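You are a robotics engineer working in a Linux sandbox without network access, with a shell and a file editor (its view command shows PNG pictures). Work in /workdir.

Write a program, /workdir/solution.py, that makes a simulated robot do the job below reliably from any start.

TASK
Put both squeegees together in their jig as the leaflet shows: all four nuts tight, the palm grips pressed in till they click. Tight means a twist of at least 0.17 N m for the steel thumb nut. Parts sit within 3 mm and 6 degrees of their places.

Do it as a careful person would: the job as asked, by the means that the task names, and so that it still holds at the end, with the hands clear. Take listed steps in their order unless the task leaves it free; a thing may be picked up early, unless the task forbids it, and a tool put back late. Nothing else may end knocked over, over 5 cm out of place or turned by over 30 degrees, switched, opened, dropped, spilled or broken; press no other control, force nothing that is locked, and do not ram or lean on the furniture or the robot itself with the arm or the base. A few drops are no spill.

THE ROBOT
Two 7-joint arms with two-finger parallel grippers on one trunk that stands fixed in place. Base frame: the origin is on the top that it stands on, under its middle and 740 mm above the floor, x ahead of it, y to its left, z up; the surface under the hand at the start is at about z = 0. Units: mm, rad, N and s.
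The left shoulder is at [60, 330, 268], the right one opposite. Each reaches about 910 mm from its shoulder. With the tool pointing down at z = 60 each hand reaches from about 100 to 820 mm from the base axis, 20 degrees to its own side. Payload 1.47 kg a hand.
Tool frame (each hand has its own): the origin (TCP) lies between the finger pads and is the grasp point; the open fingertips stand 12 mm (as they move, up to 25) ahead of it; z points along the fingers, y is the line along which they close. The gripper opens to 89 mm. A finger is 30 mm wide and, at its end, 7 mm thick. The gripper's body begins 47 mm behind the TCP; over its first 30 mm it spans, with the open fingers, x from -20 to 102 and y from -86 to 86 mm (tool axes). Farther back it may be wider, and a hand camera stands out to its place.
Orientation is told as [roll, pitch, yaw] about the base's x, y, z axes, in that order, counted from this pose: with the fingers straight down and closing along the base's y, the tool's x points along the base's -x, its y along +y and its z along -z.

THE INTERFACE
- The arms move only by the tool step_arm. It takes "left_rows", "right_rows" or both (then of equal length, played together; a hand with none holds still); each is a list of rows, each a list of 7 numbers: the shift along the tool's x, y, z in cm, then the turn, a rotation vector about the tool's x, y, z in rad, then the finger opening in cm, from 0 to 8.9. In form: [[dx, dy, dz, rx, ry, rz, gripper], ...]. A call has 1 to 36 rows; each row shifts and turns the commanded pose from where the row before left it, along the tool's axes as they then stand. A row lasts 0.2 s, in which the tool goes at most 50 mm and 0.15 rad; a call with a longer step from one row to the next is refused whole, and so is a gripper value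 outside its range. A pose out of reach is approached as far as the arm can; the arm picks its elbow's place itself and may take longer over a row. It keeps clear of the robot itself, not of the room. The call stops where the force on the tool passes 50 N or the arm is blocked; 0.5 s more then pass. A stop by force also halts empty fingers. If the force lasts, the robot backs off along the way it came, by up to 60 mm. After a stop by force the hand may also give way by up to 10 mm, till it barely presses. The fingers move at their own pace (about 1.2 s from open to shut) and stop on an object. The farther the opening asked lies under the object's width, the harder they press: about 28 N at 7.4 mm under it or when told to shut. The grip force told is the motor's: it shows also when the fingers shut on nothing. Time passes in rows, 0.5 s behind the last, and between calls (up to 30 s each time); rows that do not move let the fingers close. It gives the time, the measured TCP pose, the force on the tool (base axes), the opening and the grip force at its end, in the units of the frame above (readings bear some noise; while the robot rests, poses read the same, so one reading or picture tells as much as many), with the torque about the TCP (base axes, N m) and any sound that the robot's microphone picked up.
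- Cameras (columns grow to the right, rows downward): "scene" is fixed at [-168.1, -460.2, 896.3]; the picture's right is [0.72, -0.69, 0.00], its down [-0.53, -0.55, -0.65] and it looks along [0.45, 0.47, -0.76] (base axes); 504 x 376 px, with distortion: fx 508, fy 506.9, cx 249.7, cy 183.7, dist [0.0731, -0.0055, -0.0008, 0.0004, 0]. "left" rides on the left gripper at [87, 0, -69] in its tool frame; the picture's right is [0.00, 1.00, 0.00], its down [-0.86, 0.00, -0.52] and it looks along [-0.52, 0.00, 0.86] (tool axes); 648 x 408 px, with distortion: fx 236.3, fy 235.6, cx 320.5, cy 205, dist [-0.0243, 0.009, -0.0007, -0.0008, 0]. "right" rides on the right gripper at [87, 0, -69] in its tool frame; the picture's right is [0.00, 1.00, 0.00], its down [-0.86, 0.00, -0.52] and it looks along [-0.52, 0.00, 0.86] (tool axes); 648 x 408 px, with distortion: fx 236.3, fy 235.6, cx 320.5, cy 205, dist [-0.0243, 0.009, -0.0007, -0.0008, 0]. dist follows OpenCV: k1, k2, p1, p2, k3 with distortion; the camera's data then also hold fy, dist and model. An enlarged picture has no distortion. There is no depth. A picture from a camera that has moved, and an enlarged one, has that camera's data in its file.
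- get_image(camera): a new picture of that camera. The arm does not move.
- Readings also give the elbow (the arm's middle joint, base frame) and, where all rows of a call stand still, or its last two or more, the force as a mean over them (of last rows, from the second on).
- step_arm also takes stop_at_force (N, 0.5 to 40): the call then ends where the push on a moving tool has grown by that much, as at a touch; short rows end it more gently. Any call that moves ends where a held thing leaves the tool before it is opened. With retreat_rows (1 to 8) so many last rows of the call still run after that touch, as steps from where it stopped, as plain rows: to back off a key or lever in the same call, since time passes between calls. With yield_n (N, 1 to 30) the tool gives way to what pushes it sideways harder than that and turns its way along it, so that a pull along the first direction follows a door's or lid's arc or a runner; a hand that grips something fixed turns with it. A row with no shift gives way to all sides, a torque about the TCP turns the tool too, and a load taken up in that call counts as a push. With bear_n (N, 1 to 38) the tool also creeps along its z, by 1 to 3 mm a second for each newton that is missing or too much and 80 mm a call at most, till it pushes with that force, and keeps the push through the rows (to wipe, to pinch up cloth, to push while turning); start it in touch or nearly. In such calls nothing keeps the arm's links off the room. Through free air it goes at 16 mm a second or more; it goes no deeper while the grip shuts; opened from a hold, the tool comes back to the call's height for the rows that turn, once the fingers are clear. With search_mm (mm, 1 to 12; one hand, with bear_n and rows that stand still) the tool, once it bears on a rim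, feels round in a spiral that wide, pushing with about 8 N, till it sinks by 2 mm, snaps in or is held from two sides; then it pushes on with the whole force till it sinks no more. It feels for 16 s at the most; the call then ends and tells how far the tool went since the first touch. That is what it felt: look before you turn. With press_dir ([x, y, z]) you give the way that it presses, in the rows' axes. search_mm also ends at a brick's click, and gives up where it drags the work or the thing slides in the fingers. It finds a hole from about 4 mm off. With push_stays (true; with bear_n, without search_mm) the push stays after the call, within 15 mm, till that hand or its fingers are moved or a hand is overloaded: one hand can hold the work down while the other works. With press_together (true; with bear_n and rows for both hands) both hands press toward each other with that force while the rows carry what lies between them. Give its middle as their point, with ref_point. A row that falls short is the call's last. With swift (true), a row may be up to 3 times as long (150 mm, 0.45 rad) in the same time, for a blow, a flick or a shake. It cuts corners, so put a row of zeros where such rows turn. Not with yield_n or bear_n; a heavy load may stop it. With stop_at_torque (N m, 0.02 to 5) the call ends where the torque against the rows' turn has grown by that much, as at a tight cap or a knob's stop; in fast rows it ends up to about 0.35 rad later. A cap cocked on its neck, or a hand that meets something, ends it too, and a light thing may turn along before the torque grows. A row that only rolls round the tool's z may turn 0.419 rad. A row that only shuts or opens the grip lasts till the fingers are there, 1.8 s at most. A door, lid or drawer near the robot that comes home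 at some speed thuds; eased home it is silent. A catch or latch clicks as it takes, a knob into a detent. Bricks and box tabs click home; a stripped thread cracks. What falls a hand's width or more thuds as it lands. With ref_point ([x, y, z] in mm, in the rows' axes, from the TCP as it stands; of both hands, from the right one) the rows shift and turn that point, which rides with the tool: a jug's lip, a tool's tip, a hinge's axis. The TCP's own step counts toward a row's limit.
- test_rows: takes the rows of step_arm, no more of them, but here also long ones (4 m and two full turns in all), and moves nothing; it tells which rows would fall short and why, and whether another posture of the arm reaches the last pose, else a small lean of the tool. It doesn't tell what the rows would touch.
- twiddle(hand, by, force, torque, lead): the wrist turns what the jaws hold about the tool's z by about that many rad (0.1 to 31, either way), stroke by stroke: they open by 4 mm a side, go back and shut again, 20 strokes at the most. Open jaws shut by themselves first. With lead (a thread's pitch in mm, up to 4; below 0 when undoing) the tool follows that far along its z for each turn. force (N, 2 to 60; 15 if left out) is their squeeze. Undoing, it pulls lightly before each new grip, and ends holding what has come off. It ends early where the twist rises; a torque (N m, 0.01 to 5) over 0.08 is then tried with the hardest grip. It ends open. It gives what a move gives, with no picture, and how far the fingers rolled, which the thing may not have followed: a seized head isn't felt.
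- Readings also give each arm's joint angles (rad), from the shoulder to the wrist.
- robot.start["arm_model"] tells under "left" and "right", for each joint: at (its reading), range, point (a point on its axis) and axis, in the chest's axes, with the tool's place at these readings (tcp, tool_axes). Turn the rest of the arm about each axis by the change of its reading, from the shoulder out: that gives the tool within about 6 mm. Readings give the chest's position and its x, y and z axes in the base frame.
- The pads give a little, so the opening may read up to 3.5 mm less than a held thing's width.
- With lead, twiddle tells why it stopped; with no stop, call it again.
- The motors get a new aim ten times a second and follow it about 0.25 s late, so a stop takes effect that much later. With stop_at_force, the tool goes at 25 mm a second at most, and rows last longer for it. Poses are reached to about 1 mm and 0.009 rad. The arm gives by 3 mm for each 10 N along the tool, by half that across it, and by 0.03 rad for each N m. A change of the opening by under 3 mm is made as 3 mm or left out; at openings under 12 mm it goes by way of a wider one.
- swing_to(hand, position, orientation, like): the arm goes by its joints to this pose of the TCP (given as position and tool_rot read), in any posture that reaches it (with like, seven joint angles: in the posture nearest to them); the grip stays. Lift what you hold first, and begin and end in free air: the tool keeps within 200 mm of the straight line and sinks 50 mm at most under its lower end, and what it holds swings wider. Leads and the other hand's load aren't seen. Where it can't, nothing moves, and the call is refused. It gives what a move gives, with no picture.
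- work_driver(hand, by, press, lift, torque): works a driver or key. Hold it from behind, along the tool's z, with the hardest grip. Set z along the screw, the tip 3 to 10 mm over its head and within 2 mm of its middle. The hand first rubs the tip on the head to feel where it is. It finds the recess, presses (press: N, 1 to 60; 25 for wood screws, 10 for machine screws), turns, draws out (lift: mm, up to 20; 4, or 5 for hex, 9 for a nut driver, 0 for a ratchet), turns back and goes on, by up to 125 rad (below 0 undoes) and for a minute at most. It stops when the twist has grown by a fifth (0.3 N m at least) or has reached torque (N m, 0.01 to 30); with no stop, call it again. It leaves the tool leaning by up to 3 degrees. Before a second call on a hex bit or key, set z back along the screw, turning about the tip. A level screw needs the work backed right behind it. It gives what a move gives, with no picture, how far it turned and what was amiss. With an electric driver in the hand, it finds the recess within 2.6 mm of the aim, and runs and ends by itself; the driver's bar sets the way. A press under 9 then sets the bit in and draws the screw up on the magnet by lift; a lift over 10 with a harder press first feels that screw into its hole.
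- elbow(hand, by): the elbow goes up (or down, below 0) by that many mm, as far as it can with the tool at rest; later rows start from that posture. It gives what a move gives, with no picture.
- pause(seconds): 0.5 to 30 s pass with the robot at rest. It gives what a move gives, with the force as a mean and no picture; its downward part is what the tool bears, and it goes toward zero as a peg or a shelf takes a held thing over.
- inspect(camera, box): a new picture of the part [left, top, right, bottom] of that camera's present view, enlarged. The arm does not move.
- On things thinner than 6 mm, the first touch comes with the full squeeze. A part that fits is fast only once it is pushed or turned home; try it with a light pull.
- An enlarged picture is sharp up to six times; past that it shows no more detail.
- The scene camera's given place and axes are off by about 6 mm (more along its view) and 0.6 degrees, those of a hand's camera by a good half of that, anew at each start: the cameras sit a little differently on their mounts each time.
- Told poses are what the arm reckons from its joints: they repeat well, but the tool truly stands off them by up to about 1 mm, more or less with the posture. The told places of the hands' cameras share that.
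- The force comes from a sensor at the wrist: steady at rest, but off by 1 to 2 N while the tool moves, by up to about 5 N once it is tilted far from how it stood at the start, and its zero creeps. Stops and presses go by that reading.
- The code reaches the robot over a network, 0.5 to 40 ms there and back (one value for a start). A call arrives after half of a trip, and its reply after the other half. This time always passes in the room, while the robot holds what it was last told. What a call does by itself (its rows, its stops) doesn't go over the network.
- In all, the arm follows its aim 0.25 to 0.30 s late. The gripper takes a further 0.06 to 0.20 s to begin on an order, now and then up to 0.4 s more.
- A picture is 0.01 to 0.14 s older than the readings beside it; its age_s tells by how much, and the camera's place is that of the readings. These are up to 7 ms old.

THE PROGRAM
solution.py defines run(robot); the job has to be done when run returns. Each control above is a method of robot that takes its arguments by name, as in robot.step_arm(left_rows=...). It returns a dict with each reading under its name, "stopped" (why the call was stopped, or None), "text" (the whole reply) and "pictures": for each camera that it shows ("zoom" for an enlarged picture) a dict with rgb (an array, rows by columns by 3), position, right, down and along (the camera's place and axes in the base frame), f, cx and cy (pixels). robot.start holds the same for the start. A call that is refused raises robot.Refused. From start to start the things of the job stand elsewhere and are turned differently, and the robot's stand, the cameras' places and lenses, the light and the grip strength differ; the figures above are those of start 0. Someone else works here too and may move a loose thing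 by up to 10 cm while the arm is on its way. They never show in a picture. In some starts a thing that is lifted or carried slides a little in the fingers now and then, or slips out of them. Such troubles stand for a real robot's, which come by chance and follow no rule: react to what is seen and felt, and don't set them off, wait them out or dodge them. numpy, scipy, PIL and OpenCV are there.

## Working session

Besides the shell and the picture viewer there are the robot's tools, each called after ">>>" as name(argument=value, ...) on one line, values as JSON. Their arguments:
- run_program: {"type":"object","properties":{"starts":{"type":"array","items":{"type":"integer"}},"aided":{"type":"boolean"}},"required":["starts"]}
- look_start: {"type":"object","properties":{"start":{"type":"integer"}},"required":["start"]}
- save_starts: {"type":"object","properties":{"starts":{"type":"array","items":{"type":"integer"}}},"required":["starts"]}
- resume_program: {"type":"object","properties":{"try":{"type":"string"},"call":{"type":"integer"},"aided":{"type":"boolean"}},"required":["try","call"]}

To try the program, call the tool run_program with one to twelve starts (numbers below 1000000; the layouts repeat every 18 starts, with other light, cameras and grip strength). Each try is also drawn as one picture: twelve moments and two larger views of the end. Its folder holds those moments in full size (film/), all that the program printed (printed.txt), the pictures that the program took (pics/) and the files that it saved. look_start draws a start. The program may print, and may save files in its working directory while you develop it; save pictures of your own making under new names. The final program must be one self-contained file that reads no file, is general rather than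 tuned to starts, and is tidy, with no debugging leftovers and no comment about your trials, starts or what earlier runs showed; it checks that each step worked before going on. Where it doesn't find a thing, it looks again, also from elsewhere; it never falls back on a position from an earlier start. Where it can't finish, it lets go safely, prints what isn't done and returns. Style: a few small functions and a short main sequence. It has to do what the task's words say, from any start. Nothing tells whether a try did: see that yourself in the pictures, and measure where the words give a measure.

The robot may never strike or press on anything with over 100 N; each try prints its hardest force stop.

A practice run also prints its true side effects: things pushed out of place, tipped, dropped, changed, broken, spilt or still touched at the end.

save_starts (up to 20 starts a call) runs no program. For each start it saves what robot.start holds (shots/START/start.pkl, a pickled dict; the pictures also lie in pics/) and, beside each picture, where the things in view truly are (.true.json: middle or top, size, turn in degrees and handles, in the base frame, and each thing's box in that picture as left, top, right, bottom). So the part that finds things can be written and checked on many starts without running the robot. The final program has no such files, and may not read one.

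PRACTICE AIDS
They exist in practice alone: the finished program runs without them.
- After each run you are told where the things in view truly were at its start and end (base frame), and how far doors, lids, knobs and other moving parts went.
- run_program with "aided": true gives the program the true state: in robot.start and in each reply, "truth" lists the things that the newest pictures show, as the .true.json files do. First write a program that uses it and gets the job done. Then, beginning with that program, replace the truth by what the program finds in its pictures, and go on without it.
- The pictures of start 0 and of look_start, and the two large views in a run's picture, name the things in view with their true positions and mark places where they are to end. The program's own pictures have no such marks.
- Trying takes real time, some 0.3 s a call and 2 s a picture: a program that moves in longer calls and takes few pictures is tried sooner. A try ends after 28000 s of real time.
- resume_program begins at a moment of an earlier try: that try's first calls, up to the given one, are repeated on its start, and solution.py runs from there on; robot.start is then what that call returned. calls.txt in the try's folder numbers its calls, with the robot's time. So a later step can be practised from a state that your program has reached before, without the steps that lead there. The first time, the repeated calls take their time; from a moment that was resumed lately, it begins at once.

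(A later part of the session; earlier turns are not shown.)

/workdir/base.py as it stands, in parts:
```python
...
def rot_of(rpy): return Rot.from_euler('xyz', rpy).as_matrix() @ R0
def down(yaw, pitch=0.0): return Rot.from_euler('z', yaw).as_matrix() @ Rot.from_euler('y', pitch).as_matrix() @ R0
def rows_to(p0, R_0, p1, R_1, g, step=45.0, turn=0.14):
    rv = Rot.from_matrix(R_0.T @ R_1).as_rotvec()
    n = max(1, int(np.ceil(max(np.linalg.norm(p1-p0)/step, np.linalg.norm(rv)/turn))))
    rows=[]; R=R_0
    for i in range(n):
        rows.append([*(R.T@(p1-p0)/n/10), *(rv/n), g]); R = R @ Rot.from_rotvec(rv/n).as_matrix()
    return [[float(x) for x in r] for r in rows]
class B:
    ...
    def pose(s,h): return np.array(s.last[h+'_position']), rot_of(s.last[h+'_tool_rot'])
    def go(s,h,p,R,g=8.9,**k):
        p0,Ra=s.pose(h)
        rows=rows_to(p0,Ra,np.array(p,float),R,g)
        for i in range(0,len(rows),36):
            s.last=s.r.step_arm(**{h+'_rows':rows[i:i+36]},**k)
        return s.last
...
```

View /workdir/v/m1.png

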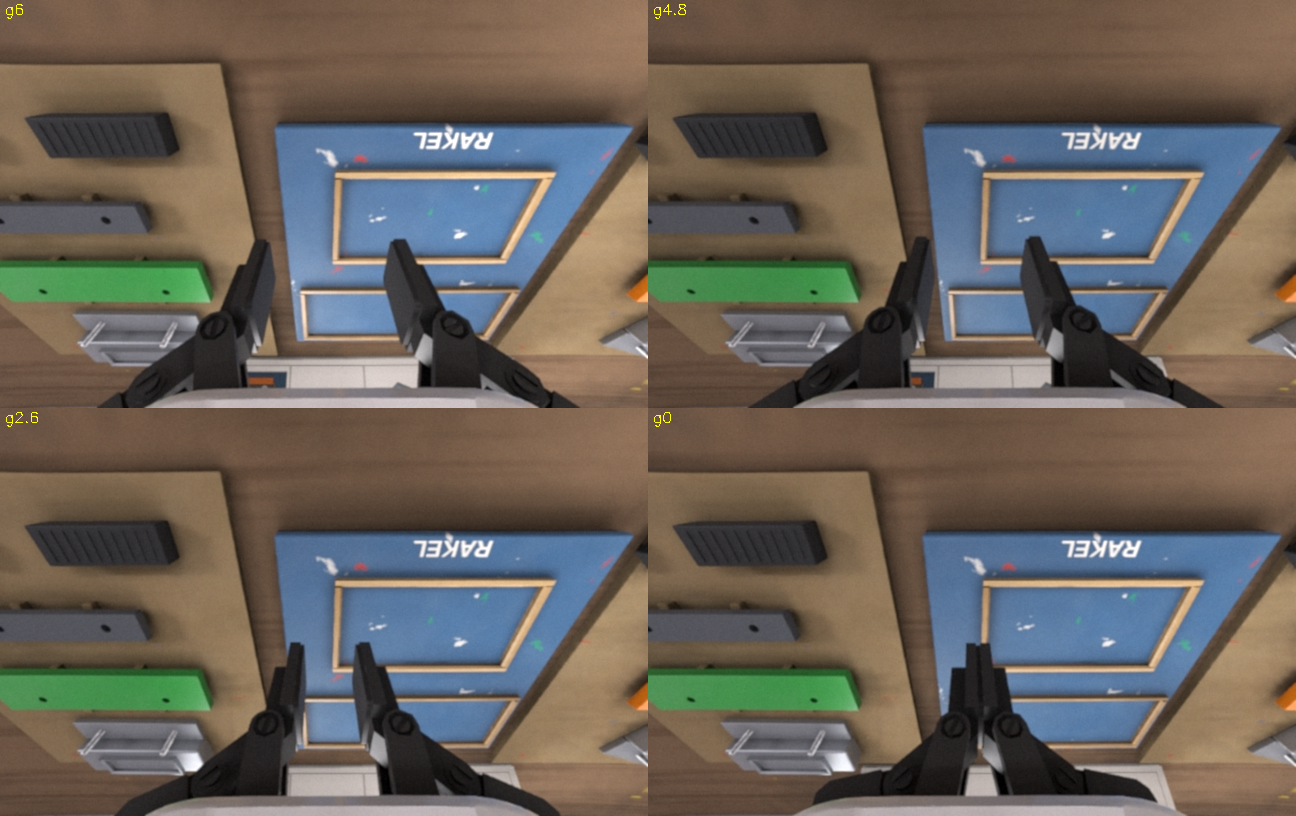

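```bash
cd /workdir; cat base.py > solution.py; cat >> solution.py <<'E'
def test(b,h,poses,g=4.0):
    p,R=b.pose(h); rows=[]
    for q,S in poses:
        rows+=rows_to(p,R,np.array(q,float),S,g,step=1000,turn=1.5); p,R=np.array(q,float),S
    return b.r.test_rows(**{h+'_rows':rows})['text']
def code(t):
    if 'every row' in t: return 'O'
    if 'another posture' in t: return 'p'
    return '.'
def run(robot):
    b=B(robot)
    b.go('left',[300,560,300],down(0))
    b.go('right',[380,-330,150],down(0))
    S=np.array([60,-330.])
    for r,az in ((98,-0.8),(102,-1.45),(125,0.0),(150,0.0),(175,0.0),(110,1.45)):
        P=S+r*np.array([np.cos(az),np.sin(az)])
        print('r',r,'az',az, '(cols: yaw-az = 0,30,..330 ; 0 = camera inward)')
        for pit in (-45,-30,-20,-10,0,10,20,30,45,60,75):
            s=''
            for dy in range(0,360,30):
                if (pit<0 and not 90<=dy<=270) or (pit>0 and 90<dy<270): s+=' '; continue
                yaw=az+np.radians(dy); yaw=(yaw+5)%(2*np.pi)-5
                R=down(yaw,np.radians(pit))
                tip=np.array([*P,8.0]); tcp=tip-R[:,2]*18
                out=np.array([*(S+300*np.array([np.cos(az),np.sin(az)])),120])
                s+=code(test(b,'right',[([380,-330,150],down(yaw/2)),(out,R),(tcp,R)]))
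            print('  pitch',str(pit).rjust(4),s)
    # repeatability
    b.go('right',[350,-100,100],down(-1.57))
    for k in range(4):
        for d in (-2,2):
            r=robot.step_arm(right_rows=[[0,0,d/2,0,0,0,8.9]]*2); r=robot.pause(seconds=0.5)
            print(d,r['right_position'],r['right_tool_rot'],r['right_joint angles'])
    for k in range(8):
        r=robot.step_arm(right_rows=[[0.03,0,0,0,0,0,8.9]]+[[0,0,0,0,0,0,8.9]]*2)
        print('x',r['right_position'],r['right_tool_rot'],r['right_joint angles'])
    for k in range(8):
        r=robot.step_arm(right_rows=[[0,0.03,0,0,0,0,8.9]]+[[0,0,0,0,0,0,8.9]]*2)
        print('y',r['right_position'],r['right_tool_rot'],r['right_joint angles'])
    for k in range(8):
        r=robot.step_arm(right_rows=[[0,0,0,0,0,0.002,8.9]]+[[0,0,0,0,0,0,8.9]]*2)
        print('rz',r['right_position'],r['right_tool_rot'],r['right_joint angles'])
E
```

```text
(no output)
```

>>> run_program(starts=[0])

```text
start 0: the program ran to its end; ended at 56 s after 535 calls; force stops 0; side effects: none; picture: runs/005_start0/film.png
truly, at the start (base frame, mm): squeegee jig middle [370.0, -20.0, 12.0], turned -90.0 degrees; long squeegee holder middle [513.0, 352.0, 25.0], turned 69.0 degrees; green squeegee rubber middle [389.0, -315.0, 20.0], turned -90.0 degrees; long clamp strip middle [314.0, 275.0, 19.0], turned -90.0 degrees; short squeegee holder middle [488.0, -315.0, 25.0], turned -90.0 degrees; orange squeegee rubber middle [389.0, 275.0, 20.0], turned -90.0 degrees; short clamp strip middle [314.0, -315.0, 19.0], turned -90.0 degrees; steel thumb nut middle [151.0, 229.0, 9.0], turned -22.0 degrees; steel thumb nut middle [233.0, 362.0, 17.0], turned -22.0 degrees; palm grip middle [234.0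, 147.0, 16.0], turned 144.0 degrees; steel thumb nut middle [250.0, -360.0, 17.0], turned -90.0 degrees; steel thumb nut middle [243.0, -459.0, 17.0], turned 104.0 degrees; palm grip middle [250.0, -245.0, 16.0], turned -90.0 degrees; squeegees parts board middle [380.0, -315.0, 8.0], turned -90.0 degrees; squeegees parts board middle [380.0, 275.0, 8.0], turned -90.0 degrees; leaflet middle [662.0, -47.0, 133.0], turned -89.0 degrees
truly, at the end (base frame, mm): squeegee jig middle [370.0, -20.0, 12.0], turned -90.0 degrees; long squeegee holder middle [513.0, 352.0, 25.0], turned 69.0 degrees; green squeegee rubber middle [389.0, -315.0, 20.0], turned -90.0 degrees; long clamp strip middle [314.0, 275.0, 19.0], turned -90.0 degrees; short squeegee holder middle [488.0, -315.0, 25.0], turned -90.0 degrees; orange squeegee rubber middle [389.0, 275.0, 20.0], turned -90.0 degrees; short clamp strip middle [314.0, -315.0, 19.0], turned -90.0 degrees; steel thumb nut middle [151.0, 229.0, 9.0], turned -22.0 degrees; steel thumb nut middle [233.0, 362.0, 17.0], turned -22.0 degrees; palm grip middle [234.0, 147.0, 16.0], turned 144.0 degrees; steel thumb nut middle [250.0, -360.0, 17.0], turned -90.0 degrees; palm grip middle [250.0, -245.0, 16.0], turned -90.0 degrees; squeegees parts board middle [380.0, -315.0, 8.0], turned -90.0 degrees; leaflet middle [662.0, -47.0, 133.0], turned -89.0 degrees; squeegees parts board middle [380.0, 275.0, 8.0], turned -90.0 degrees
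.682, 2.557, -0.19, 0.757, -0.757]
2 [349.1, -99.5, 100.0] [0.0, 0.003, -1.565] [1.36, -0.15, -0.696, 2.58, -0.15, 0.682, -0.791]
x [349.1, -99.5, 100.0] [0.0, 0.002, -1.565] [1.36, -0.15, -0.696, 2.58, -0.15, 0.682, -0.791]
x [349.6, -98.8, 99.9] [0.0, 0.002, -1.565] [1.361, -0.145, -0.698, 2.576, -0.145, 0.681, -0.794]
x [349.6, -98.8, 99.9] [0.0, 0.003, -1.565] [1.361, -0.145, -0.698, 2.576, -0.145, 0.681, -0.794]
x [348.9, -98.2, 99.9] [0.0, 0.002, -1.565] [1.363, -0.147, -0.696, 2.576, -0.145, 0.681, -0.791]
x [348.9, -98.2, 99.9] [0.0, 0.003, -1.565] [1.363, -0.147, -0.696, 2.576, -0.145, 0.681, -0.791]
x [349.5, -97.2, 100.0] [0.0, 0.002, -1.565] [1.363, -0.141, -0.696, 2.573, -0.141, 0.681, -0.794]
x [349.4, -97.2, 100.0] [0.0, 0.003, -1.565] [1.363, -0.141, -0.696, 2.573, -0.141, 0.681, -0.794]
x [349.4, -97.2, 100.0] [0.0, 0.003, -1.565] [1.363, -0.141, -0.696, 2.573, -0.141, 0.681, -0.794]
y [349.4, -97.2, 100.0] [0.0, 0.003, -1.565] [1.363, -0.141, -0.696, 2.573, -0.141, 0.681, -0.794]
y [349.4, -97.2, 100.0] [0.0, 0.003, -1.565] [1.363, -0.141, -0.696, 2.573, -0.141, 0.681, -0.794]
y [350.4, -96.5, 99.6] [0.0, 0.002, -1.565] [1.365, -0.138, -0.696, 2.569, -0.138, 0.681, -0.796]
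y [350.4, -96.5, 99.6] [0.0, 0.002, -1.565] [1.365, -0.138, -0.696, 2.569, -0.138, 0.681, -0.796]
y [350.4, -96.5, 99.6] [0.0, 0.002, -1.565] [1.365, -0.138, -0.696, 2.569, -0.138, 0.681, -0.796]
y [350.9, -97.3, 99.8] [0.0, 0.002, -1.565] [1.363, -0.138, -0.698, 2.569, -0.138, 0.681, -0.799]
y [350.8, -97.3, 99.8] [0.0, 0.002, -1.565] [1.363, -0.138, -0.698, 2.569, -0.138, 0.681, -0.799]
y [351.7, -96.7, 100.1] [0.0, 0.002, -1.565] [1.365, -0.133, -0.698, 2.566, -0.133, 0.681, -0.801]
rz [351.7, -96.7, 100.1] [0.0, 0.002, -1.565] [1.365, -0.133, -0.698, 2.566, -0.133, 0.681, -0.801]
rz [351.7, -96.7, 100.0] [0.0, 0.002, -1.574] [1.363, -0.133, -0.698, 2.566, -0.133, 0.681, -0.794]
rz [351.7, -96.7, 100.0] [0.0, 0.002, -1.574] [1.363, -0.133, -0.698, 2.566, -0.133, 0.681, -0.794]
rz [351.7, -96.7, 100.0] [0.0, 0.002, -1.574] [1.363, -0.133, -0.698, 2.566, -0.133, 0.681, -0.794]
rz [351.7, -96.7, 100.0] [0.0, 0.002, -1.574] [1.363, -0.133, -0.698, 2.566, -0.133, 0.681, -0.794]
rz [351.7, -96.7, 100.0] [0.0, 0.002, -1.574] [1.363, -0.133, -0.698, 2.566, -0.133, 0.681, -0.794]
rz [351.7, -96.7, 99.9] [0.0, 0.002, -1.583] [1.363, -0.133, -0.696, 2.566, -0.133, 0.681, -0.785]
rz [351.7, -96.7, 100.0] [0.0, 0.002, -1.583] [1.363, -0.133, -0.696, 2.566, -0.133, 0.681, -0.785]
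```

```bash
cd /workdir; cat $(ls -d runs/* | tail -1)/printed.txt
```

```text
r 98 az -0.8 (cols: yaw-az = 0,30,..330 ; 0 = camera inward)
  pitch  -45    ..OOO..  
  pitch  -30    ..OOO..  
  pitch  -20    ..OO...  
  pitch  -10    .......  
  pitch    0 ............
  pitch   10 ....     ...
  pitch   20 ....     ...
  pitch   30 ....     ...
  pitch   45 OO..     ..O
  pitch   60 OO..     .pO
  pitch   75 OOp.     .OO
r 102 az -1.45 (cols: yaw-az = 0,30,..330 ; 0 = camera inward)
  pitch  -45    ..pOO..  
  pitch  -30    ..pOO..  
  pitch  -20    ..pOO..  
  pitch  -10    .......  
  pitch    0 ............
  pitch   10 ....     ...
  pitch   20 ....     ...
  pitch   30 ....     ...
  pitch   45 OO..     ..O
  pitch   60 OO..     .OO
  pitch   75 OOO.     .OO
r 125 az 0.0 (cols: yaw-az = 0,30,..330 ; 0 = camera inward)
  pitch  -45    .OOOOO.  
  pitch  -30    .OOOOO.  
  pitch  -20    ..OOO..  
  pitch  -10    ..ppp..  
  pitch    0 ............
  pitch   10 ....     ...
  pitch   20 ....     ...
  pitch   30 OOO.     .OO
  pitch   45 OOO.     .OO
  pitch   60 OOO.     .OO
  pitch   75 OOO.     .OO
r 150 az 0.0 (cols: yaw-az = 0,30,..330 ; 0 = camera inward)
  pitch  -45    OOOOOOO  
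  pitch  -30    .OOOOO.  
  pitch  -20    .OOOOO.  
  pitch  -10    .OOOOO.  
  pitch    0 ..p.ppppp.p.
  pitch   10 .Op.     .OO
  pitch   20 OOO.     .OO
  pitch   30 OOO.     .OO
  pitch   45 OOOO     OOO
  pitch   60 OOOO     OOO
  pitch   75 OOOO     OOO
r 175 az 0.0 (cols: yaw-az = 0,30,..330 ; 0 = camera inward)
  pitch  -45    OOOOOOO  
  pitch  -30    OOOOOOO  
  pitch  -20    OOOOOOO  
  pitch  -10    OOOOOOO  
  pitch    0 .p.ppppppppp
  pitch   10 OOpO     OOO
  pitch   20 OOOO     OOO
  pitch   30 OOOO     OOO
  pitch   45 OOOO     OOO
  pitch   60 OOOO     OOO
  pitch   75 OOOO     OOO
r 110 az 1.45 (cols: yaw-az = 0,30,..330 ; 0 = camera inward)
  pitch  -45    .OOO.p.  
  pitch  -30    ..OOp..  
  pitch  -20    ..OOO..  
  pitch  -10    ..p.p..  
  pitch    0 ............
  pitch   10 ....     ...
  pitch   20 ....     ...
  pitch   30 pO..     ..O
  pitch   45 O.p.     .OO
  pitch   60 p.p.     .OO
  pitch   75 p.p.     .OO
-2 [350.3, -100.2, 120.2] [0.0, 0.002, -1.565] [1.335, -0.206, -0.67, 2.555, -0.183, 0.756, -0.766]
2 [349.5, -99.7, 100.2] [0.0, 0.003, -1.565] [1.344, -0.147, -0.682, 2.578, -0.145, 0.681, -0.796]
-2 [349.4, -99.7, 119.8] [0.0, 0.002, -1.565] [1.37, -0.213, -0.703, 2.557, -0.197, 0.756, -0.754]
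2 [349.0, -99.6, 99.9] [0.0, 0.003, -1.565] [1.381, -0.152, -0.717, 2.578, -0.155, 0.682, -0.787]
-2 [348.9, -99.8, 119.8] [0.0, 0.002, -1.565] [1.36, -0.213, -0.693, 2.557, -0.195, 0.756, -0.756]
2 [349.4, -99.7, 100.0] [0.0, 0.003, -1.565] [1.37, -0.15, -0.709, 2.578, -0.152, 0.682, -0.791]
-2 [349.1, -99.9, 120.3] [0.0, 0.002, -1.565] [1.351, -0.211, -0.682, 2.557, -0.19, 0.757, -0.757]
2 [349.1, -99.5, 100.0] [0.0, 0.003, -1.565] [1.36, -0.15, -0.696, 2.58, -0.15, 0.682, -0.791]
x [349.1, -99.5, 100.0] [0.0, 0.002, -1.565] [1.36, -0.15, -0.696, 2.58, -0.15, 0.682, -0.791]
x [349.6, -98.8, 99.9] [0.0, 0.002, -1.565] [1.361, -0.145, -0.698, 2.576, -0.145, 0.681, -0.794]
x [349.6, -98.8, 99.9] [0.0, 0.003, -1.565] [1.361, -0.145, -0.698, 2.576, -0.145, 0.681, -0.794]
x [348.9, -98.2, 99.9] [0.0, 0.002, -1.565] [1.363, -0.147, -0.696, 2.576, -0.145, 0.681, -0.791]
x [348.9, -98.2, 99.9] [0.0, 0.003, -1.565] [1.363, -0.147, -0.696, 2.576, -0.145, 0.681, -0.791]
x [349.5, -97.2, 100.0] [0.0, 0.002, -1.565] [1.363, -0.141, -0.696, 2.573, -0.141, 0.681, -0.794]
x [349.4, -97.2, 100.0] [0.0, 0.003, -1.565] [1.363, -0.141, -0.696, 2.573, -0.141, 0.681, -0.794]
x [349.4, -97.2, 100.0] [0.0, 0.003, -1.565] [1.363, -0.141, -0.696, 2.573, -0.141, 0.681, -0.794]
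y [349.4, -97.2, 100.0] [0.0, 0.003, -1.565] [1.363, -0.141, -0.696, 2.573, -0.141, 0.681, -0.794]
y [349.4, -97.2, 100.0] [0.0, 0.003, -1.565] [1.363, -0.141, -0.696, 2.573, -0.141, 0.681, -0.794]
y [350.4, -96.5, 99.6] [0.0, 0.002, -1.565] [1.365, -0.138, -0.696, 2.569, -0.138, 0.681, -0.796]
y [350.4, -96.5, 99.6] [0.0, 0.002, -1.565] [1.365, -0.138, -0.696, 2.569, -0.138, 0.681, -0.796]
y [350.4, -96.5, 99.6] [0.0, 0.002, -1.565] [1.365, -0.138, -0.696, 2.569, -0.138, 0.681, -0.796]
y [350.9, -97.3, 99.8] [0.0, 0.002, -1.565] [1.363, -0.138, -0.698, 2.569, -0.138, 0.681, -0.799]
y [350.8, -97.3, 99.8] [0.0, 0.002, -1.565] [1.363, -0.138, -0.698, 2.569, -0.138, 0.681, -0.799]
y [351.7, -96.7, 100.1] [0.0, 0.002, -1.565] [1.365, -0.133, -0.698, 2.566, -0.133, 0.681, -0.801]
rz [351.7, -96.7, 100.1] [0.0, 0.002, -1.565] [1.365, -0.133, -0.698, 2.566, -0.133, 0.681, -0.801]
rz [351.7, -96.7, 100.0] [0.0, 0.002, -1.574] [1.363, -0.133, -0.698, 2.566, -0.133, 0.681, -0.794]
rz [351.7, -96.7, 100.0] [0.0, 0.002, -1.574] [1.363, -0.133, -0.698, 2.566, -0.133, 0.681, -0.794]
rz [351.7, -96.7, 100.0] [0.0, 0.002, -1.574] [1.363, -0.133, -0.698, 2.566, -0.133, 0.681, -0.794]
rz [351.7, -96.7, 100.0] [0.0, 0.002, -1.574] [1.363, -0.133, -0.698, 2.566, -0.133, 0.681, -0.794]
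rz [351.7, -96.7, 100.0] [0.0, 0.002, -1.574] [1.363, -0.133, -0.698, 2.566, -0.133, 0.681, -0.794]
rz [351.7, -96.7, 99.9] [0.0, 0.002, -1.583] [1.363, -0.133, -0.696, 2.566, -0.133, 0.681, -0.785]
rz [351.7, -96.7, 100.0] [0.0, 0.002, -1.583] [1.363, -0.133, -0.696, 2.566, -0.133, 0.681, -0.785]
```

```bash
cd /workdir; cat > kin.py <<'E'
import numpy as np, pickle
from scipy.spatial.transform import Rotation as Rot
from base import down
st=pickle.load(open('shots/0/start.pkl','rb'))
class Arm:
    def __init__(s,h):
        m=st['arm_model'][h]; c=np.array(st['chest position'])
        s.q0=np.array(m['at']); s.lim=np.array(m['range']); s.P=np.array(m['point'])+c; s.A=np.array(m['axis']); s.tcp=np.array(m['tcp'])+c; s.R=np.array(m['tool_axes']).T
    def fk(s,q):
        Rs=Rot.from_rotvec(s.A*(q-s.q0)[:,None]).as_matrix()
        R=np.eye(3); t=np.zeros(3); P=[];A=[]
        for i in range(7):
            P.append(R@s.P[i]+t); A.append(R@s.A[i])
            t=t+R@(s.P[i]-Rs[i]@s.P[i]); R=R@Rs[i]
        return R@s.tcp+t,R@s.R,np.array(P),np.array(A)
    def ik(s,p,Rt,q,margin=0.03):
        q=q.copy()
        for it in range(80):
            x,R,P,A=s.fk(q)
            e=np.r_[p-x,200*Rot.from_matrix(Rt@R.T).as_rotvec()]
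            if np.linalg.norm(e)<0.3: return q
            J=np.vstack([np.cross(A,x-P).T,200*A.T])
            d=J.T@np.linalg.solve(J@J.T+100*np.eye(6),e)
            d*=min(1,0.4/np.abs(d).max())
            q=np.clip(q+d,s.lim[:,0]+margin,s.lim[:,1]-margin)
        return None
if __name__=='__main__':
    np.set_printoptions(precision=2,suppress=True,linewidth=150)
    for h in('left','right'):
        a=Arm(h); x,R,P,A=a.fk(np.zeros(7)); print(h,x,'\n',np.c_[P,A].round(1),'\n',R)
    a=Arm('left'); rng=np.random.default_rng(0)
    for tgt in ([242,372,60],[210,330,30]):
        sols=[]
        for k in range(150):
            q=a.ik(np.array(tgt,float),down(1.57),rng.uniform(a.lim[:,0],a.lim[:,1]))
            if q is not None: sols.append(q)
        sols.sort(key=lambda q:(q[5]))
        print(tgt,len(sols))
        for q in sols[::max(1,len(sols)//14)]: 
            x,R,P,A=a.fk(q); print(q,'elbow',P[3].round(),'wrist',P[4].round())
E
python3 kin.py
```

```text
left [ -41.05  329.7  1150.6 ] 
 [[  60.   329.8  268.2    0.     0.    -1. ]
 [  60.   329.8  268.2   -0.     1.     0. ]
 [  60.   329.9  561.3   -0.    -0.    -1. ]
 [ 112.4  329.8  561.3   -0.     1.     0. ]
 [  35.   329.8  903.9   -0.     0.    -1. ]
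 [  35.   329.8  903.9   -0.     1.     0. ]
 [ -41.   329.8 1000.8   -0.     0.    -1. ]] 
 [[-1.  0.  0.]
 [-0. -1. -0.]
 [ 0. -0.  1.]]
right [ -41.   -330.27 1150.47] 
 [[  60.  -330.2  268.2    0.     0.     1. ]
 [  60.  -330.2  268.2    0.     1.     0. ]
 [  60.  -330.3  561.3   -0.     0.     1. ]
 [ 112.5 -330.2  561.2    0.     1.    -0. ]
 [  35.  -330.3  903.7   -0.     0.     1. ]
 [  35.  -330.3  903.7   -0.     1.     0. ]
 [ -41.  -330.2 1000.7   -0.    -0.     1. ]] 
 [[-1.  0. -0.]
 [-0. -1. -0.]
 [-0. -0.  1.]]
[242, 372, 60] 37
[ 1.61 -1.59 -1.38  2.93  1.75 -1.63  2.97] elbow [123. 621. 273.] wrist [255. 297. 307.]
[-1.53  1.59  1.76  2.93  1.75 -1.63  2.97] elbow [123. 621. 273.] wrist [255. 297. 307.]
[ 1.26  0.82 -1.88  2.86 -2.09 -0.93  0.02] elbow [170. 151. 479.] wrist [244. 448. 307.]
[-1.84 -0.71  1.24  2.84 -2.17 -0.84  0.11] elbow [155. 172. 502.] wrist [251. 447. 307.]
[-1.48 -0.26  1.08  2.74 -2.71 -0.57  0.78] elbow [102. 276. 558.] wrist [295. 426. 307.]
[-1.24 -0.17  0.9   2.72 -2.88 -0.54  1.  ] elbow [ 93. 301. 563.] wrist [306. 413. 307.]
[ 2.08  0.14 -2.39  2.72 -2.96 -0.53  1.1 ] elbow [ 91. 311. 564.] wrist [310. 407. 307.]
[ 2.3   0.11 -2.58  2.71 -3.02 -0.53  1.18] elbow [ 88. 319. 564.] wrist [313. 401. 307.]
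[ 0.49 -1.23 -1.13  3.13 -1.12  1.24 -1.1 ] elbow [-155.  498.  387.] wrist [174. 407. 307.]
[-2.62  1.3   1.97  3.12 -1.17  1.31 -1.07] elbow [-155.  510.  367.] wrist [175. 409. 307.]
[ 0.56 -1.38 -1.22  3.11 -1.21  1.39 -1.03] elbow [-155.  523.  340.] wrist [176. 411. 307.]
[-1.16 -1.83  1.38  3.09  1.4   1.84 -2.67] elbow [ -8.  48. 203.] wrist [208. 304. 307.]
[ 0.72 -1.95 -1.41  3.08 -1.44  1.96 -0.91] elbow [-111.  551.  166.] wrist [182. 419. 307.]
[ 0.73 -1.99 -1.42  3.08 -1.45  2.   -0.9 ] elbow [-106.  549.  155.] wrist [182. 419. 307.]
[ 0.73 -1.99 -1.42  3.08 -1.45  2.   -0.9 ] elbow [-106.  549.  155.] wrist [182. 419. 307.]
[ 0.73 -1.99 -1.42  3.08 -1.45  2.   -0.9 ] elbow [-106.  549.  155.] wrist [182. 419. 307.]
[ 1.95  2.03 -1.71  3.08  1.46  2.04 -2.7 ] elbow [ 11.  63. 145.] wrist [209. 303. 307.]
[-2.4   2.03  1.71  3.08 -1.46  2.04 -0.9 ] elbow [-102.  547.  145.] wrist [183. 419. 307.]
[-2.4   2.03  1.71  3.08 -1.46  2.04 -0.9 ] elbow [-102.  547.  145.] wrist [183. 419. 307.]
[210, 330, 30] 22
[-1.35  1.63  1.61  3.08  1.61 -1.63 -2.99] elbow [174. 605. 254.] wrist [198. 255. 277.]
[-1.79 -1.63  1.53  3.08 -1.61 -1.63 -0.16] elbow [175.  55. 254.] wrist [198. 405. 277.]
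[-1.79 -1.63  1.53  3.08 -1.61 -1.63 -0.16] elbow [175.  55. 254.] wrist [198. 405. 277.]
[-1.35  1.63  1.61  3.08  1.61 -1.63 -2.99] elbow [174. 605. 254.] wrist [198. 255. 277.]
[-1.35  1.63  1.61  3.08  1.61 -1.63 -2.99] elbow [174. 605. 254.] wrist [198. 255. 277.]
[-1.79 -1.63  1.53  3.08 -1.61 -1.63 -0.16] elbow [175.  55. 254.] wrist [198. 405. 277.]
[ 1.79 -1.63 -1.53  3.08  1.61 -1.63 -2.99] elbow [174. 605. 254.] wrist [198. 255. 277.]
[-1.79 -1.63  1.53  3.08 -1.61 -1.63 -0.16] elbow [175.  55. 254.] wrist [198. 405. 277.]
[-1.79 -1.63  1.53  3.08 -1.61 -1.63 -0.16] elbow [175.  55. 254.] wrist [198. 405. 277.]
[ 1.79 -1.63 -1.53  3.08  1.61 -1.63 -2.99] elbow [174. 605. 254.] wrist [198. 255. 277.]
[-1.79 -1.63  1.53  3.08 -1.61 -1.63 -0.16] elbow [175.  55. 254.] wrist [198. 405. 277.]
[-1.79 -1.57  1.51  3.08 -1.63 -1.57 -0.15] elbow [174.  55. 272.] wrist [198. 405. 277.]
[ 1.78 -1.51 -1.5   3.08  1.65 -1.52 -3.  ] elbow [172. 605. 289.] wrist [199. 255. 277.]
[ 1.78 -1.51 -1.5   3.08  1.65 -1.52 -3.  ] elbow [172. 605. 289.] wrist [199. 255. 277.]
[ 1.38  1.26 -1.72  3.07 -1.74 -1.27 -0.11] elbow [163.  68. 364.] wrist [201. 406. 277.]
[-1.69 -0.91  1.31  3.04 -1.9  -0.94 -0.  ] elbow [137. 115. 459.] wrist [210. 406. 277.]
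[ 1.63 -0.72 -1.24  3.02  2.03 -0.77  3.02] elbow [120. 507. 500.] wrist [219. 255. 277.]
[-2.01  0.2   2.19  2.88  2.73 -0.42  2.15] elbow [ 87. 373. 562.] wrist [274. 289. 277.]
[-1.01 -0.17  0.86  2.87 -2.82 -0.4   1.11] elbow [ 86. 296. 563.] wrist [278. 364. 277.]
[-0.6  -0.11  0.53  2.85 -2.99 -0.39  1.36] elbow [ 85. 315. 564.] wrist [284. 346. 277.]
[ 0.52 -0.11 -0.46  2.85  3.02 -0.39  1.74] elbow [ 85. 342. 565.] wrist [285. 317. 277.]
[ 0.49 -0.1  -0.44  2.85  3.02 -0.39  1.73] elbow [ 85. 341. 565.] wrist [285. 318. 277.]
```

```bash
cd /workdir; python3 -c "
import pickle, numpy as np
from base import *
np.set_printoptions(precision=3,suppress=True,linewidth=170)
for s in range(0,18,2):
    st=pickle.load(open(f'shots/{s}/start.pkl','rb'))
    for h in ('left','right'):
        p=np.array(st[h+'_position']); R=rot_of(st[h+'_tool_rot']); c=st['pictures'][h]
        print(s,h[0],(R.T@(c['position']-p)).round(1),R.T@c['along'],R.T@c['right'],c['f'],c['cx'],c['cy'],c['rgb'].shape, np.array(st[h+'_joint angles']))
"; ls runs/003_start0/pics | tr '\n' ' '; cat runs/003_start0/pics/004_zoom.json
```

```text
0 l [ 87.7  -0.6 -69.7] [-0.516  0.002  0.856] [ 0.001  1.    -0.002] 236.3 320.5 205.0 (408, 648, 3) [ 1.059 -0.36  -0.384  2.131 -0.136  1.347 -2.414]
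0 r [ 87.4  -0.7 -68.1] [-0.517  0.003  0.856] [ 0.001  1.    -0.003] 236.3 320.5 205.0 (408, 648, 3) [ 1.351 -0.663 -0.813  2.239 -0.471  1.414 -2.405]
2 l [ 87.8   0.2 -69.6] [-0.517 -0.001  0.856] [0.    1.    0.001] 236.3 320.5 205.0 (408, 648, 3) [ 0.545  0.244  0.225  1.67  -0.058  1.234 -2.358]
2 r [ 87.3   0.2 -68.5] [-0.517 -0.     0.856] [0.001 1.    0.001] 236.3 320.5 205.0 (408, 648, 3) [-1.133 -0.257 -0.007  2.187 -0.002  1.211  2.002]
4 l [ 86.    0.4 -69.7] [-0.519  0.     0.855] [ 0.  1. -0.] 236.3 320.5 205.0 (408, 648, 3) [ 0.471 -0.091  0.042  2.065  0.003  1.169 -2.632]
4 r [ 86.    0.4 -68.7] [-0.517  0.001  0.856] [ 0.001  1.    -0.   ] 236.3 320.5 205.0 (408, 648, 3) [ 1.791 -0.63  -1.511  1.85  -0.642  1.379 -2.707]
6 l [ 87.1   0.8 -69.9] [-0.518  0.001  0.855] [-0.001  1.    -0.002] 236.3 320.5 205.0 (408, 648, 3) [ 0.695 -0.253 -0.246  2.075 -0.063  1.312 -2.669]
6 r [ 87.2   0.6 -68.4] [-0.518  0.001  0.855] [-0.001  1.    -0.002] 236.3 320.5 205.0 (408, 648, 3) [ 1.028 -0.506 -0.386  2.157 -0.183  1.459 -2.435]
8 l [ 86.2   0.8 -69.8] [-0.518 -0.     0.856] [-0.001  1.     0.   ] 236.3 320.5 205.0 (408, 648, 3) [ 0.651 -0.248  0.     1.96   0.     1.429 -2.491]
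8 r [ 86.4   0.8 -68.5] [-0.518  0.     0.855] [-0.001  1.    -0.001] 236.3 320.5 205.0 (408, 648, 3) [ 1.077 -0.564 -0.431  2.213 -0.227  1.452 -2.409]
10 l [ 87.4   0.7 -69.9] [-0.517 -0.003  0.856] [-0.002  1.     0.003] 236.3 320.5 205.0 (408, 648, 3) [ 0.396  0.07   0.234  1.911 -0.017  1.161 -2.506]
10 r [ 87.3   0.3 -68.3] [-0.518 -0.001  0.856] [-0.001  1.     0.001] 236.3 320.5 205.0 (408, 648, 3) [ 1.054 -0.871 -0.689  2.309 -0.508  1.576 -2.576]
12 l [ 85.9  -0.6 -69.9] [-0.518  0.     0.855] [0.002 1.    0.001] 236.3 320.5 205.0 (408, 648, 3) [-1.517 -0.264 -0.03   1.97  -0.007  1.435  1.599]
12 r [ 86.   -0.3 -68.6] [-0.518 -0.     0.856] [0.001 1.    0.001] 236.3 320.5 205.0 (408, 648, 3) [ 0.78   0.084  0.086  1.611 -0.009  1.447 -2.278]
14 l [ 87.3   0.6 -69.6] [-0.516  0.001  0.856] [0.001 1.    0.   ] 236.3 320.5 205.0 (408, 648, 3) [ 1.073 -0.499 -0.424  2.204 -0.202  1.401 -2.412]
14 r [ 87.    0.6 -68.6] [-0.516  0.     0.857] [0.001 1.    0.001] 236.3 320.5 205.0 (408, 648, 3) [ 1.347 -0.637 -0.77   2.129 -0.428  1.506 -2.426]
16 l [ 87.3   1.1 -69.6] [-0.517  0.     0.856] [-0.001  1.    -0.001] 236.3 320.5 205.0 (408, 648, 3) [-1.513 -0.265 -0.031  2.11  -0.009  1.297  1.599]
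16 r [ 86.7   0.6 -68.4] [-0.517  0.     0.856] [-0.001  1.    -0.   ] 236.3 320.5 205.0 (408, 648, 3) [ 0.735  0.321  0.08   1.51  -0.026  1.311 -2.323]
000_left.json 000_left.png 000_right.json 000_right.png 000_scene.json 000_scene.png 004_zoom.json 004_zoom.png 007_zoom.json 007_zoom.png 011_zoom.json 011_zoom.png 015_zoom.json 015_zoom.png 019_zoom.json 019_zoom.png 022_zoom.json 022_zoom.png 026_zoom.json 026_zoom.png 028_zoom.json 028_zoom.png 033_zoom.json 033_zoom.png 036_zoom.json 036_zoom.png 041_zoom.json 041_zoom.png 043_zoom.json 043_zoom.png {"position": [330.3, -150.8, 217.8], "right": [-0.0009, 1.0, 0.0007], "down": [0.5022, -0.0001, 0.8647], "along": [0.8647, 0.0012, -0.5022], "f": 1413.2, "cx": 531.1, "cy": 102.5, "age_s": 0.117}
```

```bash
cd /workdir; cat > geo_fit.py <<'E'
# one-off: triangulate hand-free dimensions by fitting box models to several views
import numpy as np, cv2, json, sys
from scipy.spatial.transform import Rotation as Rot
from scipy.optimize import least_squares
from scipy.ndimage import map_coordinates
np.set_printoptions(precision=2,suppress=True,linewidth=170)
D='runs/003_start0/pics/'
def load(n):
    j=json.load(open(D+n+'.json')); j['rgb']=cv2.imread(D+n+'.png')[:,:,::-1]; return j
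V={k:load(n) for k,n in dict(b0='011_zoom',b1='015_zoom',b2='019_zoom',b3='022_zoom',b4='026_zoom',b5='028_zoom',c0='033_zoom',c1='036_zoom',c2='041_zoom',c3='043_zoom').items()}
def proj(v,X,m):
    A=np.array([v['right'],v['down'],v['along']]); d=(np.array(X,float)-v['position'])@A.T
    d=(d-m[:3])@Rot.from_rotvec(m[3:]).as_matrix()
    uv=d[...,:2]/d[...,2:]*v['f']+[v['cx'],v['cy']]
    return np.array(v['rgb'].shape[1::-1])-1-uv   # as in the turned montage
# hand-picked points (montage pixel minus tile origin); P(part) in nominal frame
def W(c,x,y,z): return [c[0]+y,c[1]-x,z]
names=dict(hx=488,hy=-315,lip=6,blk=18,sy=-22.5,sx=42,stop=34,rimz=23,rimx=44,rimy0=2,rimy1=34,lipy=-37.5,jz=23,jx=370,jy=-20,nx=76,ny0=-95,ny1=-10,fx=106,fy0=25,fy1=110,gx=389,gy=-315,hole=9,sgx=314)
def pts(p):
    H=(p['hx'],p['hy']); J=(p['jx'],p['jy']); G=(p['gx'],p['gy']); S=(p['sgx'],p['gy'])
    h=lambda x,y,z:W(H,x,y,8+z); j=lambda x,y,z:W(J,x,y,z); g=lambda x,y,z:W(G,x,y,z); s=lambda x,y,z:W(S,x,y,z)
    return [
    ('b1',h(-p['sx'],p['sy'],p['stop']),(786-648,707-411)),('b1',h(p['sx'],p['sy'],p['stop']),(1116-648,706-411)),
    ('b1',h(-70,p['lipy'],p['lip']),(712-648,745-411)),('b1',h(70,p['lipy'],p['lip']),(1194-648,743-411)),
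    ('b1',h(-p['rimx'],p['rimy0'],p['rimz']),(786-648,614-411)),('b1',h(p['rimx'],p['rimy0'],p['rimz']),(1116-648,613-411)),
    ('b1',h(-p['rimx'],p['rimy1'],p['rimz']),(786-648,488-411)),('b1',h(p['rimx'],p['rimy1'],p['rimz']),(1115-648,487-411)),
    ('b2',h(-p['sx'],p['sy'],p['stop']),(126,1084-822)),('b2',h(p['sx'],p['sy'],p['stop']),(477,1084-822)),
    ('b2',h(-70,p['lipy'],p['lip']),(36,1181-822)),('b2',h(70,p['lipy'],p['lip']),(569,1179-822)),
    ('b2',h(-p['rimx'],p['rimy0'],p['rimz']),(139,1015-822)),('b2',h(p['rimx'],p['rimy0'],p['rimz']),(466,1014-822)),
    ('b2',h(-p['rimx'],p['rimy1'],p['rimz']),(151,918-822)),('b2',h(p['rimx'],p['rimy1'],p['rimz']),(455,917-822)),
    ('c0',h(-p['sx'],p['sy'],p['stop']),(150,639-411)),('c0',h(p['sx'],p['sy'],p['stop']),(498,638-411)),
    ('c0',h(-70,p['lipy'],p['lip']),(38,758-411)),('c0',h(70,p['lipy'],p['lip']),(595,756-411)),
    ('c0',h(-70,p['lipy'],0),(39,774-411)),
    ('c0',h(-p['rimx'],p['rimy0'],p['rimz']),(138,598-411)),('c0',h(p['rimx'],p['rimy0'],p['rimz']),(462,597-411)),
    ('c0',h(-p['rimx'],p['rimy0'],p['blk']),(139,613-411)),
    ('c0',h(-p['rimx'],p['rimy1'],p['rimz']),(132,529-411)),('c0',h(p['rimx'],p['rimy1'],p['rimz']),(430,528-411)),
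    ('c2',h(-p['sx'],p['sy'],p['stop']),(37,931-822)),('c2',h(p['sx'],p['sy'],p['stop']),(425,1123-822)),
    ('c2',h(-p['rimx'],p['rimy0'],p['rimz']),(118,906-822)),('c2',h(p['rimx'],p['rimy1'],p['rimz']),(605,993-822)),('c2',h(-p['rimx'],p['rimy0'],p['blk']),(119,925-822)),
    ('b0',j(-p['nx'],p['ny0'],p['jz']),(196,769-411)),('b0',j(p['nx'],p['ny0'],p['jz']),(438,768-411)),('b0',j(-p['nx'],p['ny1'],p['jz']),(195,631-411)),('b0',j(p['nx'],p['ny1'],p['jz']),(437,630-411)),
    ('b0',j(-p['fx'],p['fy0'],p['jz']),(148,575-411)),('b0',j(p['fx'],p['fy0'],p['jz']),(483,573-411)),
    ('b0',j(-115,-125,18),(138,811-411)),('b0',j(115,-125,18),(496,809-411)),
    ('c1',j(-p['nx'],p['ny1'],p['jz']),(904-648,511-411)),('c1',j(p['nx'],p['ny1'],p['jz']),(990-648,675-411)),('c1',j(p['fx'],p['fy0'],p['jz']),(1097-648,695-411)),('c1',j(p['fx'],p['fy1'],p['jz']),(1282-648,649-411)),
    ('b3',g(-60,p['hole'],24),(798-648,897-822)),('b3',g(60,p['hole'],24),(1118-648,897-822)),('b3',g(-100,-24,24),(692-648,986-822)),('b3',g(100,-24,24),(1224-648,985-822)),
    ('b3',s(-42,0,23),(847-648,1122-822)),('b3',s(42,0,23),(1070-648,1121-822)),
    ('c3',g(60,p['hole'],24),(1089-648,889-822)),('c3',g(100,24,24),(1251-648,950-822)),('c3',s(42,0,23),(796-648,1087-822)),
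    ]
K=list(names)
def res(x):
    p=dict(zip(K,x)); m=x[len(K):]
    return np.concatenate([proj(V[v],X,m)-uv for v,X,uv in pts(p)])
r=least_squares(res,np.r_[[names[k] for k in K],np.zeros(6)],loss='soft_l1')
print({k:round(v,2) for k,v in zip(K,r.x)}); print(r.x[len(K):len(K)+3],np.degrees(r.x[-3:])); print(np.abs(r.fun).reshape(-1,2).max(1))
E
python3 geo_fit.py
```

```text
{'hx': np.float64(490.18), 'hy': np.float64(-316.08), 'lip': np.float64(5.73), 'blk': np.float64(21.9), 'sy': np.float64(-26.49), 'sx': np.float64(42.04), 'stop': np.float64(33.52), 'rimz': np.float64(26.41), 'rimx': np.float64(43.36), 'rimy0': np.float64(-2.54), 'rimy1': np.float64(30.22), 'lipy': np.float64(-40.58), 'jz': np.float64(21.92), 'jx': np.float64(369.8), 'jy': np.float64(-21.21), 'nx': np.float64(76.43), 'ny0': np.float64(-96.99), 'ny1': np.float64(-9.78), 'fx': np.float64(105.63), 'fy0': np.float64(25.96), 'fy1': np.float64(111.93), 'gx': np.float64(388.54), 'gy': np.float64(-316.05), 'hole': np.float64(9.44), 'sgx': np.float64(313.63)}
[-5.29 -0.76 -4.61] [-0.04 -0.11  0.2 ]
[0.78 0.46 0.71 0.22 0.52 0.78 1.18 0.92 0.57 0.76 0.49 0.54 0.13 0.47 1.51 0.82 0.99 1.98 1.7  0.5  1.97 0.78 1.9  1.8  0.66 1.43 0.23 2.26 0.49 1.15 0.57 0.46 0.27
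 0.23 0.17 0.66 0.16 0.64 0.44 1.14 0.71 0.45 0.14 0.45 0.7  0.21 1.63 0.38 0.88 0.76 0.78 0.62]
```

```bash
cd /workdir; mkdir -p src; cat > src/a_geom.py <<'E'
import itertools

import cv2
import numpy as np
from scipy.spatial.transform import Rotation

UP = np.array([0.0, 0.0, 1.0])
FINGERS_DOWN = np.diag([-1.0, 1.0, -1.0])


# ---------------------------------------------------------------- poses (4 x 4, mm)

def spin(vector):
    return Rotation.from_rotvec(vector).as_matrix()


def turn_of(matrix):
    return Rotation.from_matrix(matrix[:3, :3]).as_rotvec()


def pose(at=(0, 0, 0), axes=None):
    frame = np.eye(4)
    frame[:3, 3] = at
    if axes is not None:
        frame[:3, :3] = axes
    return frame


def flat(at, yaw):
    return pose(at, spin(UP * yaw))


def inv(frame):
    return np.linalg.inv(frame)


def carry(frame, points):
    return np.asarray(points, float) @ frame[:3, :3].T + frame[:3, 3]


def shifted(frame, by):
    return pose(by) @ frame


def at_height(frame, z):
    return shifted(frame, UP * (z - frame[2, 3]))


def unit(vectors):
    return vectors / np.maximum(np.linalg.norm(vectors, axis=-1, keepdims=True), 1e-9)


def wrap(angle):
    return (angle + np.pi) % (2 * np.pi) - np.pi


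def lean_and_yaw(axes):
    """Splits axes into a turn about the vertical, followed by a lean (a rotation vector)."""
    lean = unit(np.cross(UP, axes[:3, 2])) * np.arccos(np.clip(axes[2, 2], -1, 1))
    level = spin(-lean) @ axes[:3, :3]
    return lean, np.arctan2(level[1, 0], level[0, 0])


def tool_pose(at, yaw, pitch=0.0):
    """Fingers down, camera looking towards yaw; a pitch above 0 raises the camera's side."""
    return pose(at, spin(UP * yaw) @ spin([0, pitch, 0]) @ FINGERS_DOWN)
E
cat > src/c_arm.py <<'E'


# ---------------------------------------------------------------- arms

class Trouble(Exception):
    """A step did not work out."""


def tip_reach(opening):
    """How far the fingertips stand ahead of the TCP."""
    return np.sqrt(55.0 ** 2 - (opening / 2 - 9) ** 2) - 29.8


class Arm:
    def __init__(self, robot, side):
        self.robot, self.side = robot, side
        self.sign = 1 if side == "left" else -1
        self.shoulder = np.array(robot.start["arm_model"][side]["point"][0][:2])
        self.read(robot.start)
        self.aim = self.tool
        self.opening = 89.0
        self.lens = robot.start["pictures"][side]
        self.told_mount = inv(self.tool) @ camera_frame(self.lens)
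        self.mount_error = np.eye(4)

    def read(self, reply):
        get = lambda name: reply[f"{self.side}_{name}"]
        self.tool = pose(get("position"), Rotation.from_euler("xyz", get("tool_rot")).as_matrix() @ FINGERS_DOWN)
        self.width = get("width")
        self.force = np.array(get("contact_force"))
        self.torque = np.array(get("wrist_torque"))
        self.joints = get("joint angles")
        return reply

    def rows(self, poses, step, turn):
        """The rows that lead from the present aim through the poses."""
        rows, here = [], self.aim
        for goal in poses:
            way, swing = goal[:3, 3] - here[:3, 3], turn_of(inv(here) @ goal)
            count = max(1, int(np.ceil(max(np.linalg.norm(way) / step, np.linalg.norm(swing) / turn))))
            for k in range(count):
                axes = here[:3, :3] @ spin(swing * k / count)
                rows.append([*map(float, way @ axes / count / 10), *map(float, swing / count), self.opening / 10])
            here = goal
        return rows

    def play(self, rows, **options):
        """Plays rows and keeps track of the commanded pose. Returns the last reply."""
        for first in range(0, len(rows), 36):
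            part = rows[first:first + 36]
            reply = self.read(self.robot.step_arm(**{f"{self.side}_rows": part}, **options))
            for row in part:
                self.aim = self.aim @ pose(np.multiply(row[:3], 10), spin(row[3:6]))
            off = inv(self.aim) @ self.tool
            if reply["stopped"] or "bear_n" in options or np.linalg.norm(off[:3, 3]) > 4:
                self.aim = self.tool
            if reply["stopped"]:
                break
        return reply

    def still(self, count=1):
        return [[0.0] * 6 + [self.opening / 10]] * count

    def move(self, *poses, step=45.0, settle=0, **options):
        return self.play(self.rows(poses, step, 0.14) + self.still(settle), **options)

    def grip(self, opening):
        self.opening = float(np.clip(opening, 0, 89))
        return self.play(self.still())

    def bearing(self, frame):
        """The direction from the shoulder to the wrist."""
        x, y = carry(frame, [0, 0, -150])[:2] - self.shoulder
        return np.arctan2(y, x)

    def wrist_turn(self, frame):
        """About the angle of the last joint at this pose: 0 with the camera on the far side."""
        return wrap(lean_and_yaw(frame[:3, :3] @ FINGERS_DOWN)[1] - self.bearing(frame) - np.pi)

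    def present_turn(self):
        joint = self.sign * self.joints[6]
        return joint + wrap(self.wrist_turn(self.aim) - joint)

    def route(self, start, goal, start_turn, goal_turn):
        """Poses from start to goal that skirt the arm's own base and keep the wrist in its range."""
        ends = [lean_and_yaw(frame[:3, :3] @ FINGERS_DOWN)[0] for frame in (start, goal)]
        yaws = [self.bearing(start) + np.pi + start_turn, self.bearing(goal) + np.pi + goal_turn]
        radii = [np.linalg.norm(frame[:2, 3] - self.shoulder) for frame in (start, goal)]
        count = int(max(np.linalg.norm(goal[:3, 3] - start[:3, 3]) / 130, abs(yaws[1] - yaws[0]) / 0.8)) + 1
        poses = []
        for share in np.arange(1, count) / count:
            mix = lambda a, b: a + (b - a) * share
            at = mix(start[:3, 3], goal[:3, 3])
            out = at[:2] - self.shoulder
            at[:2] = self.shoulder + unit(out) * max(np.linalg.norm(out), min(260, mix(*radii) + 60))
            poses.append(pose(at, spin(mix(*ends)) @ spin(UP * mix(*yaws)) @ FINGERS_DOWN))
        return poses + [goal]

    def reaches(self, poses):
        rows = self.rows(poses, 1000, 1.5)
        try:
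            return "fall short" not in self.robot.test_rows(**{f"{self.side}_rows": rows})["text"]
        except self.robot.Refused:
            return False

    def way_to(self, goal, then=()):
        """A way to goal from which the poses in 'then' are in reach as well, or None."""
        turn = self.wrist_turn(goal)
        for goal_turn in [turn] + [turn - np.sign(turn) * 2 * np.pi] * int(abs(turn) > 2.4):
            way = self.route(self.aim, goal, self.present_turn(), goal_turn)
            if self.reaches(way + list(then)):
                return way
        return None

    def picture(self, box):
        """An enlarged picture of this part of the hand camera's view."""
        reply = self.robot.inspect(camera=self.side, box=[int(round(v)) for v in box])
        return reply["pictures"]["zoom"]


def camera_frame(picture):
    axes = np.array([picture["right"], picture["down"], picture["along"]]).T
    return pose(picture["position"], Rotation.from_matrix(axes).as_matrix())
E
cat > t_collect.py <<'E'

import pickle
def run(robot):
    arms={s:Arm(robot,s) for s in('left','right')}
    data=[]; truth={}
    def note(r):
        for t in r.get('truth',[]): truth[(t['name'],tuple(t['centre']))]=t
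    note(robot.start)
    def travel(a,T):
        w=a.way_to(T)
        if w is None: print('no way',a.side,T[:3,3]); return False
        r=a.move(*w,settle=3)
        if r['stopped']: print(r['stopped'])
        return True
    def shot(a,tag,box):
        r=robot.inspect(camera=a.side,box=[int(v) for v in box]); note(r)
        data.append(dict(tag=tag,side=a.side,pic=r['pictures']['zoom'],tool=a.tool,width=a.width,mount=a.told_mount))
    park=lambda a: tool_pose([220,a.sign*600,330],np.pi)
    for a in arms.values(): a.move(at_height(a.aim,340))
    for a in arms.values(): travel(a,park(a))
    for a in arms.values():
        for y,pitches in((570,(0,0.55)),(130,(0.55,0))):
            for p in pitches:
                if travel(a,tool_pose([250,a.sign*y,330],np.pi,p)): shot(a,'survey',[110,0,538,270])
        rub=[t for t in truth.values() if 'rubber' in t['name']]
        t=min(rub,key=lambda t:abs(np.hypot(*(np.array(t['centre'][:2])-a.shoulder))-380)); c=np.array(t['centre'])
        az=np.arctan2(*(c[:2]-a.shoulder)[::-1])
        for rel,z in((-2.2,190),(-1.3,110),(-0.4,200),(0.4,100),(1.3,190),(2.2,120)):
            yaw=az+np.pi+rel; d=np.array([np.cos(yaw),np.sin(yaw),0])
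            T=tool_pose(c*[1,1,0]+d*(87-0.26*(z+45))+UP*z,yaw)
            if travel(a,T): shot(a,'calib '+t['name'],[110,0,538,270])
        a.move(at_height(a.aim,300)); travel(a,park(a))
    pickle.dump(dict(data=data,truth=list(truth.values())),open('data.pkl','wb'))
E
cat src/a_geom.py src/c_arm.py t_collect.py > solution.py
```

```text
(no output)
```

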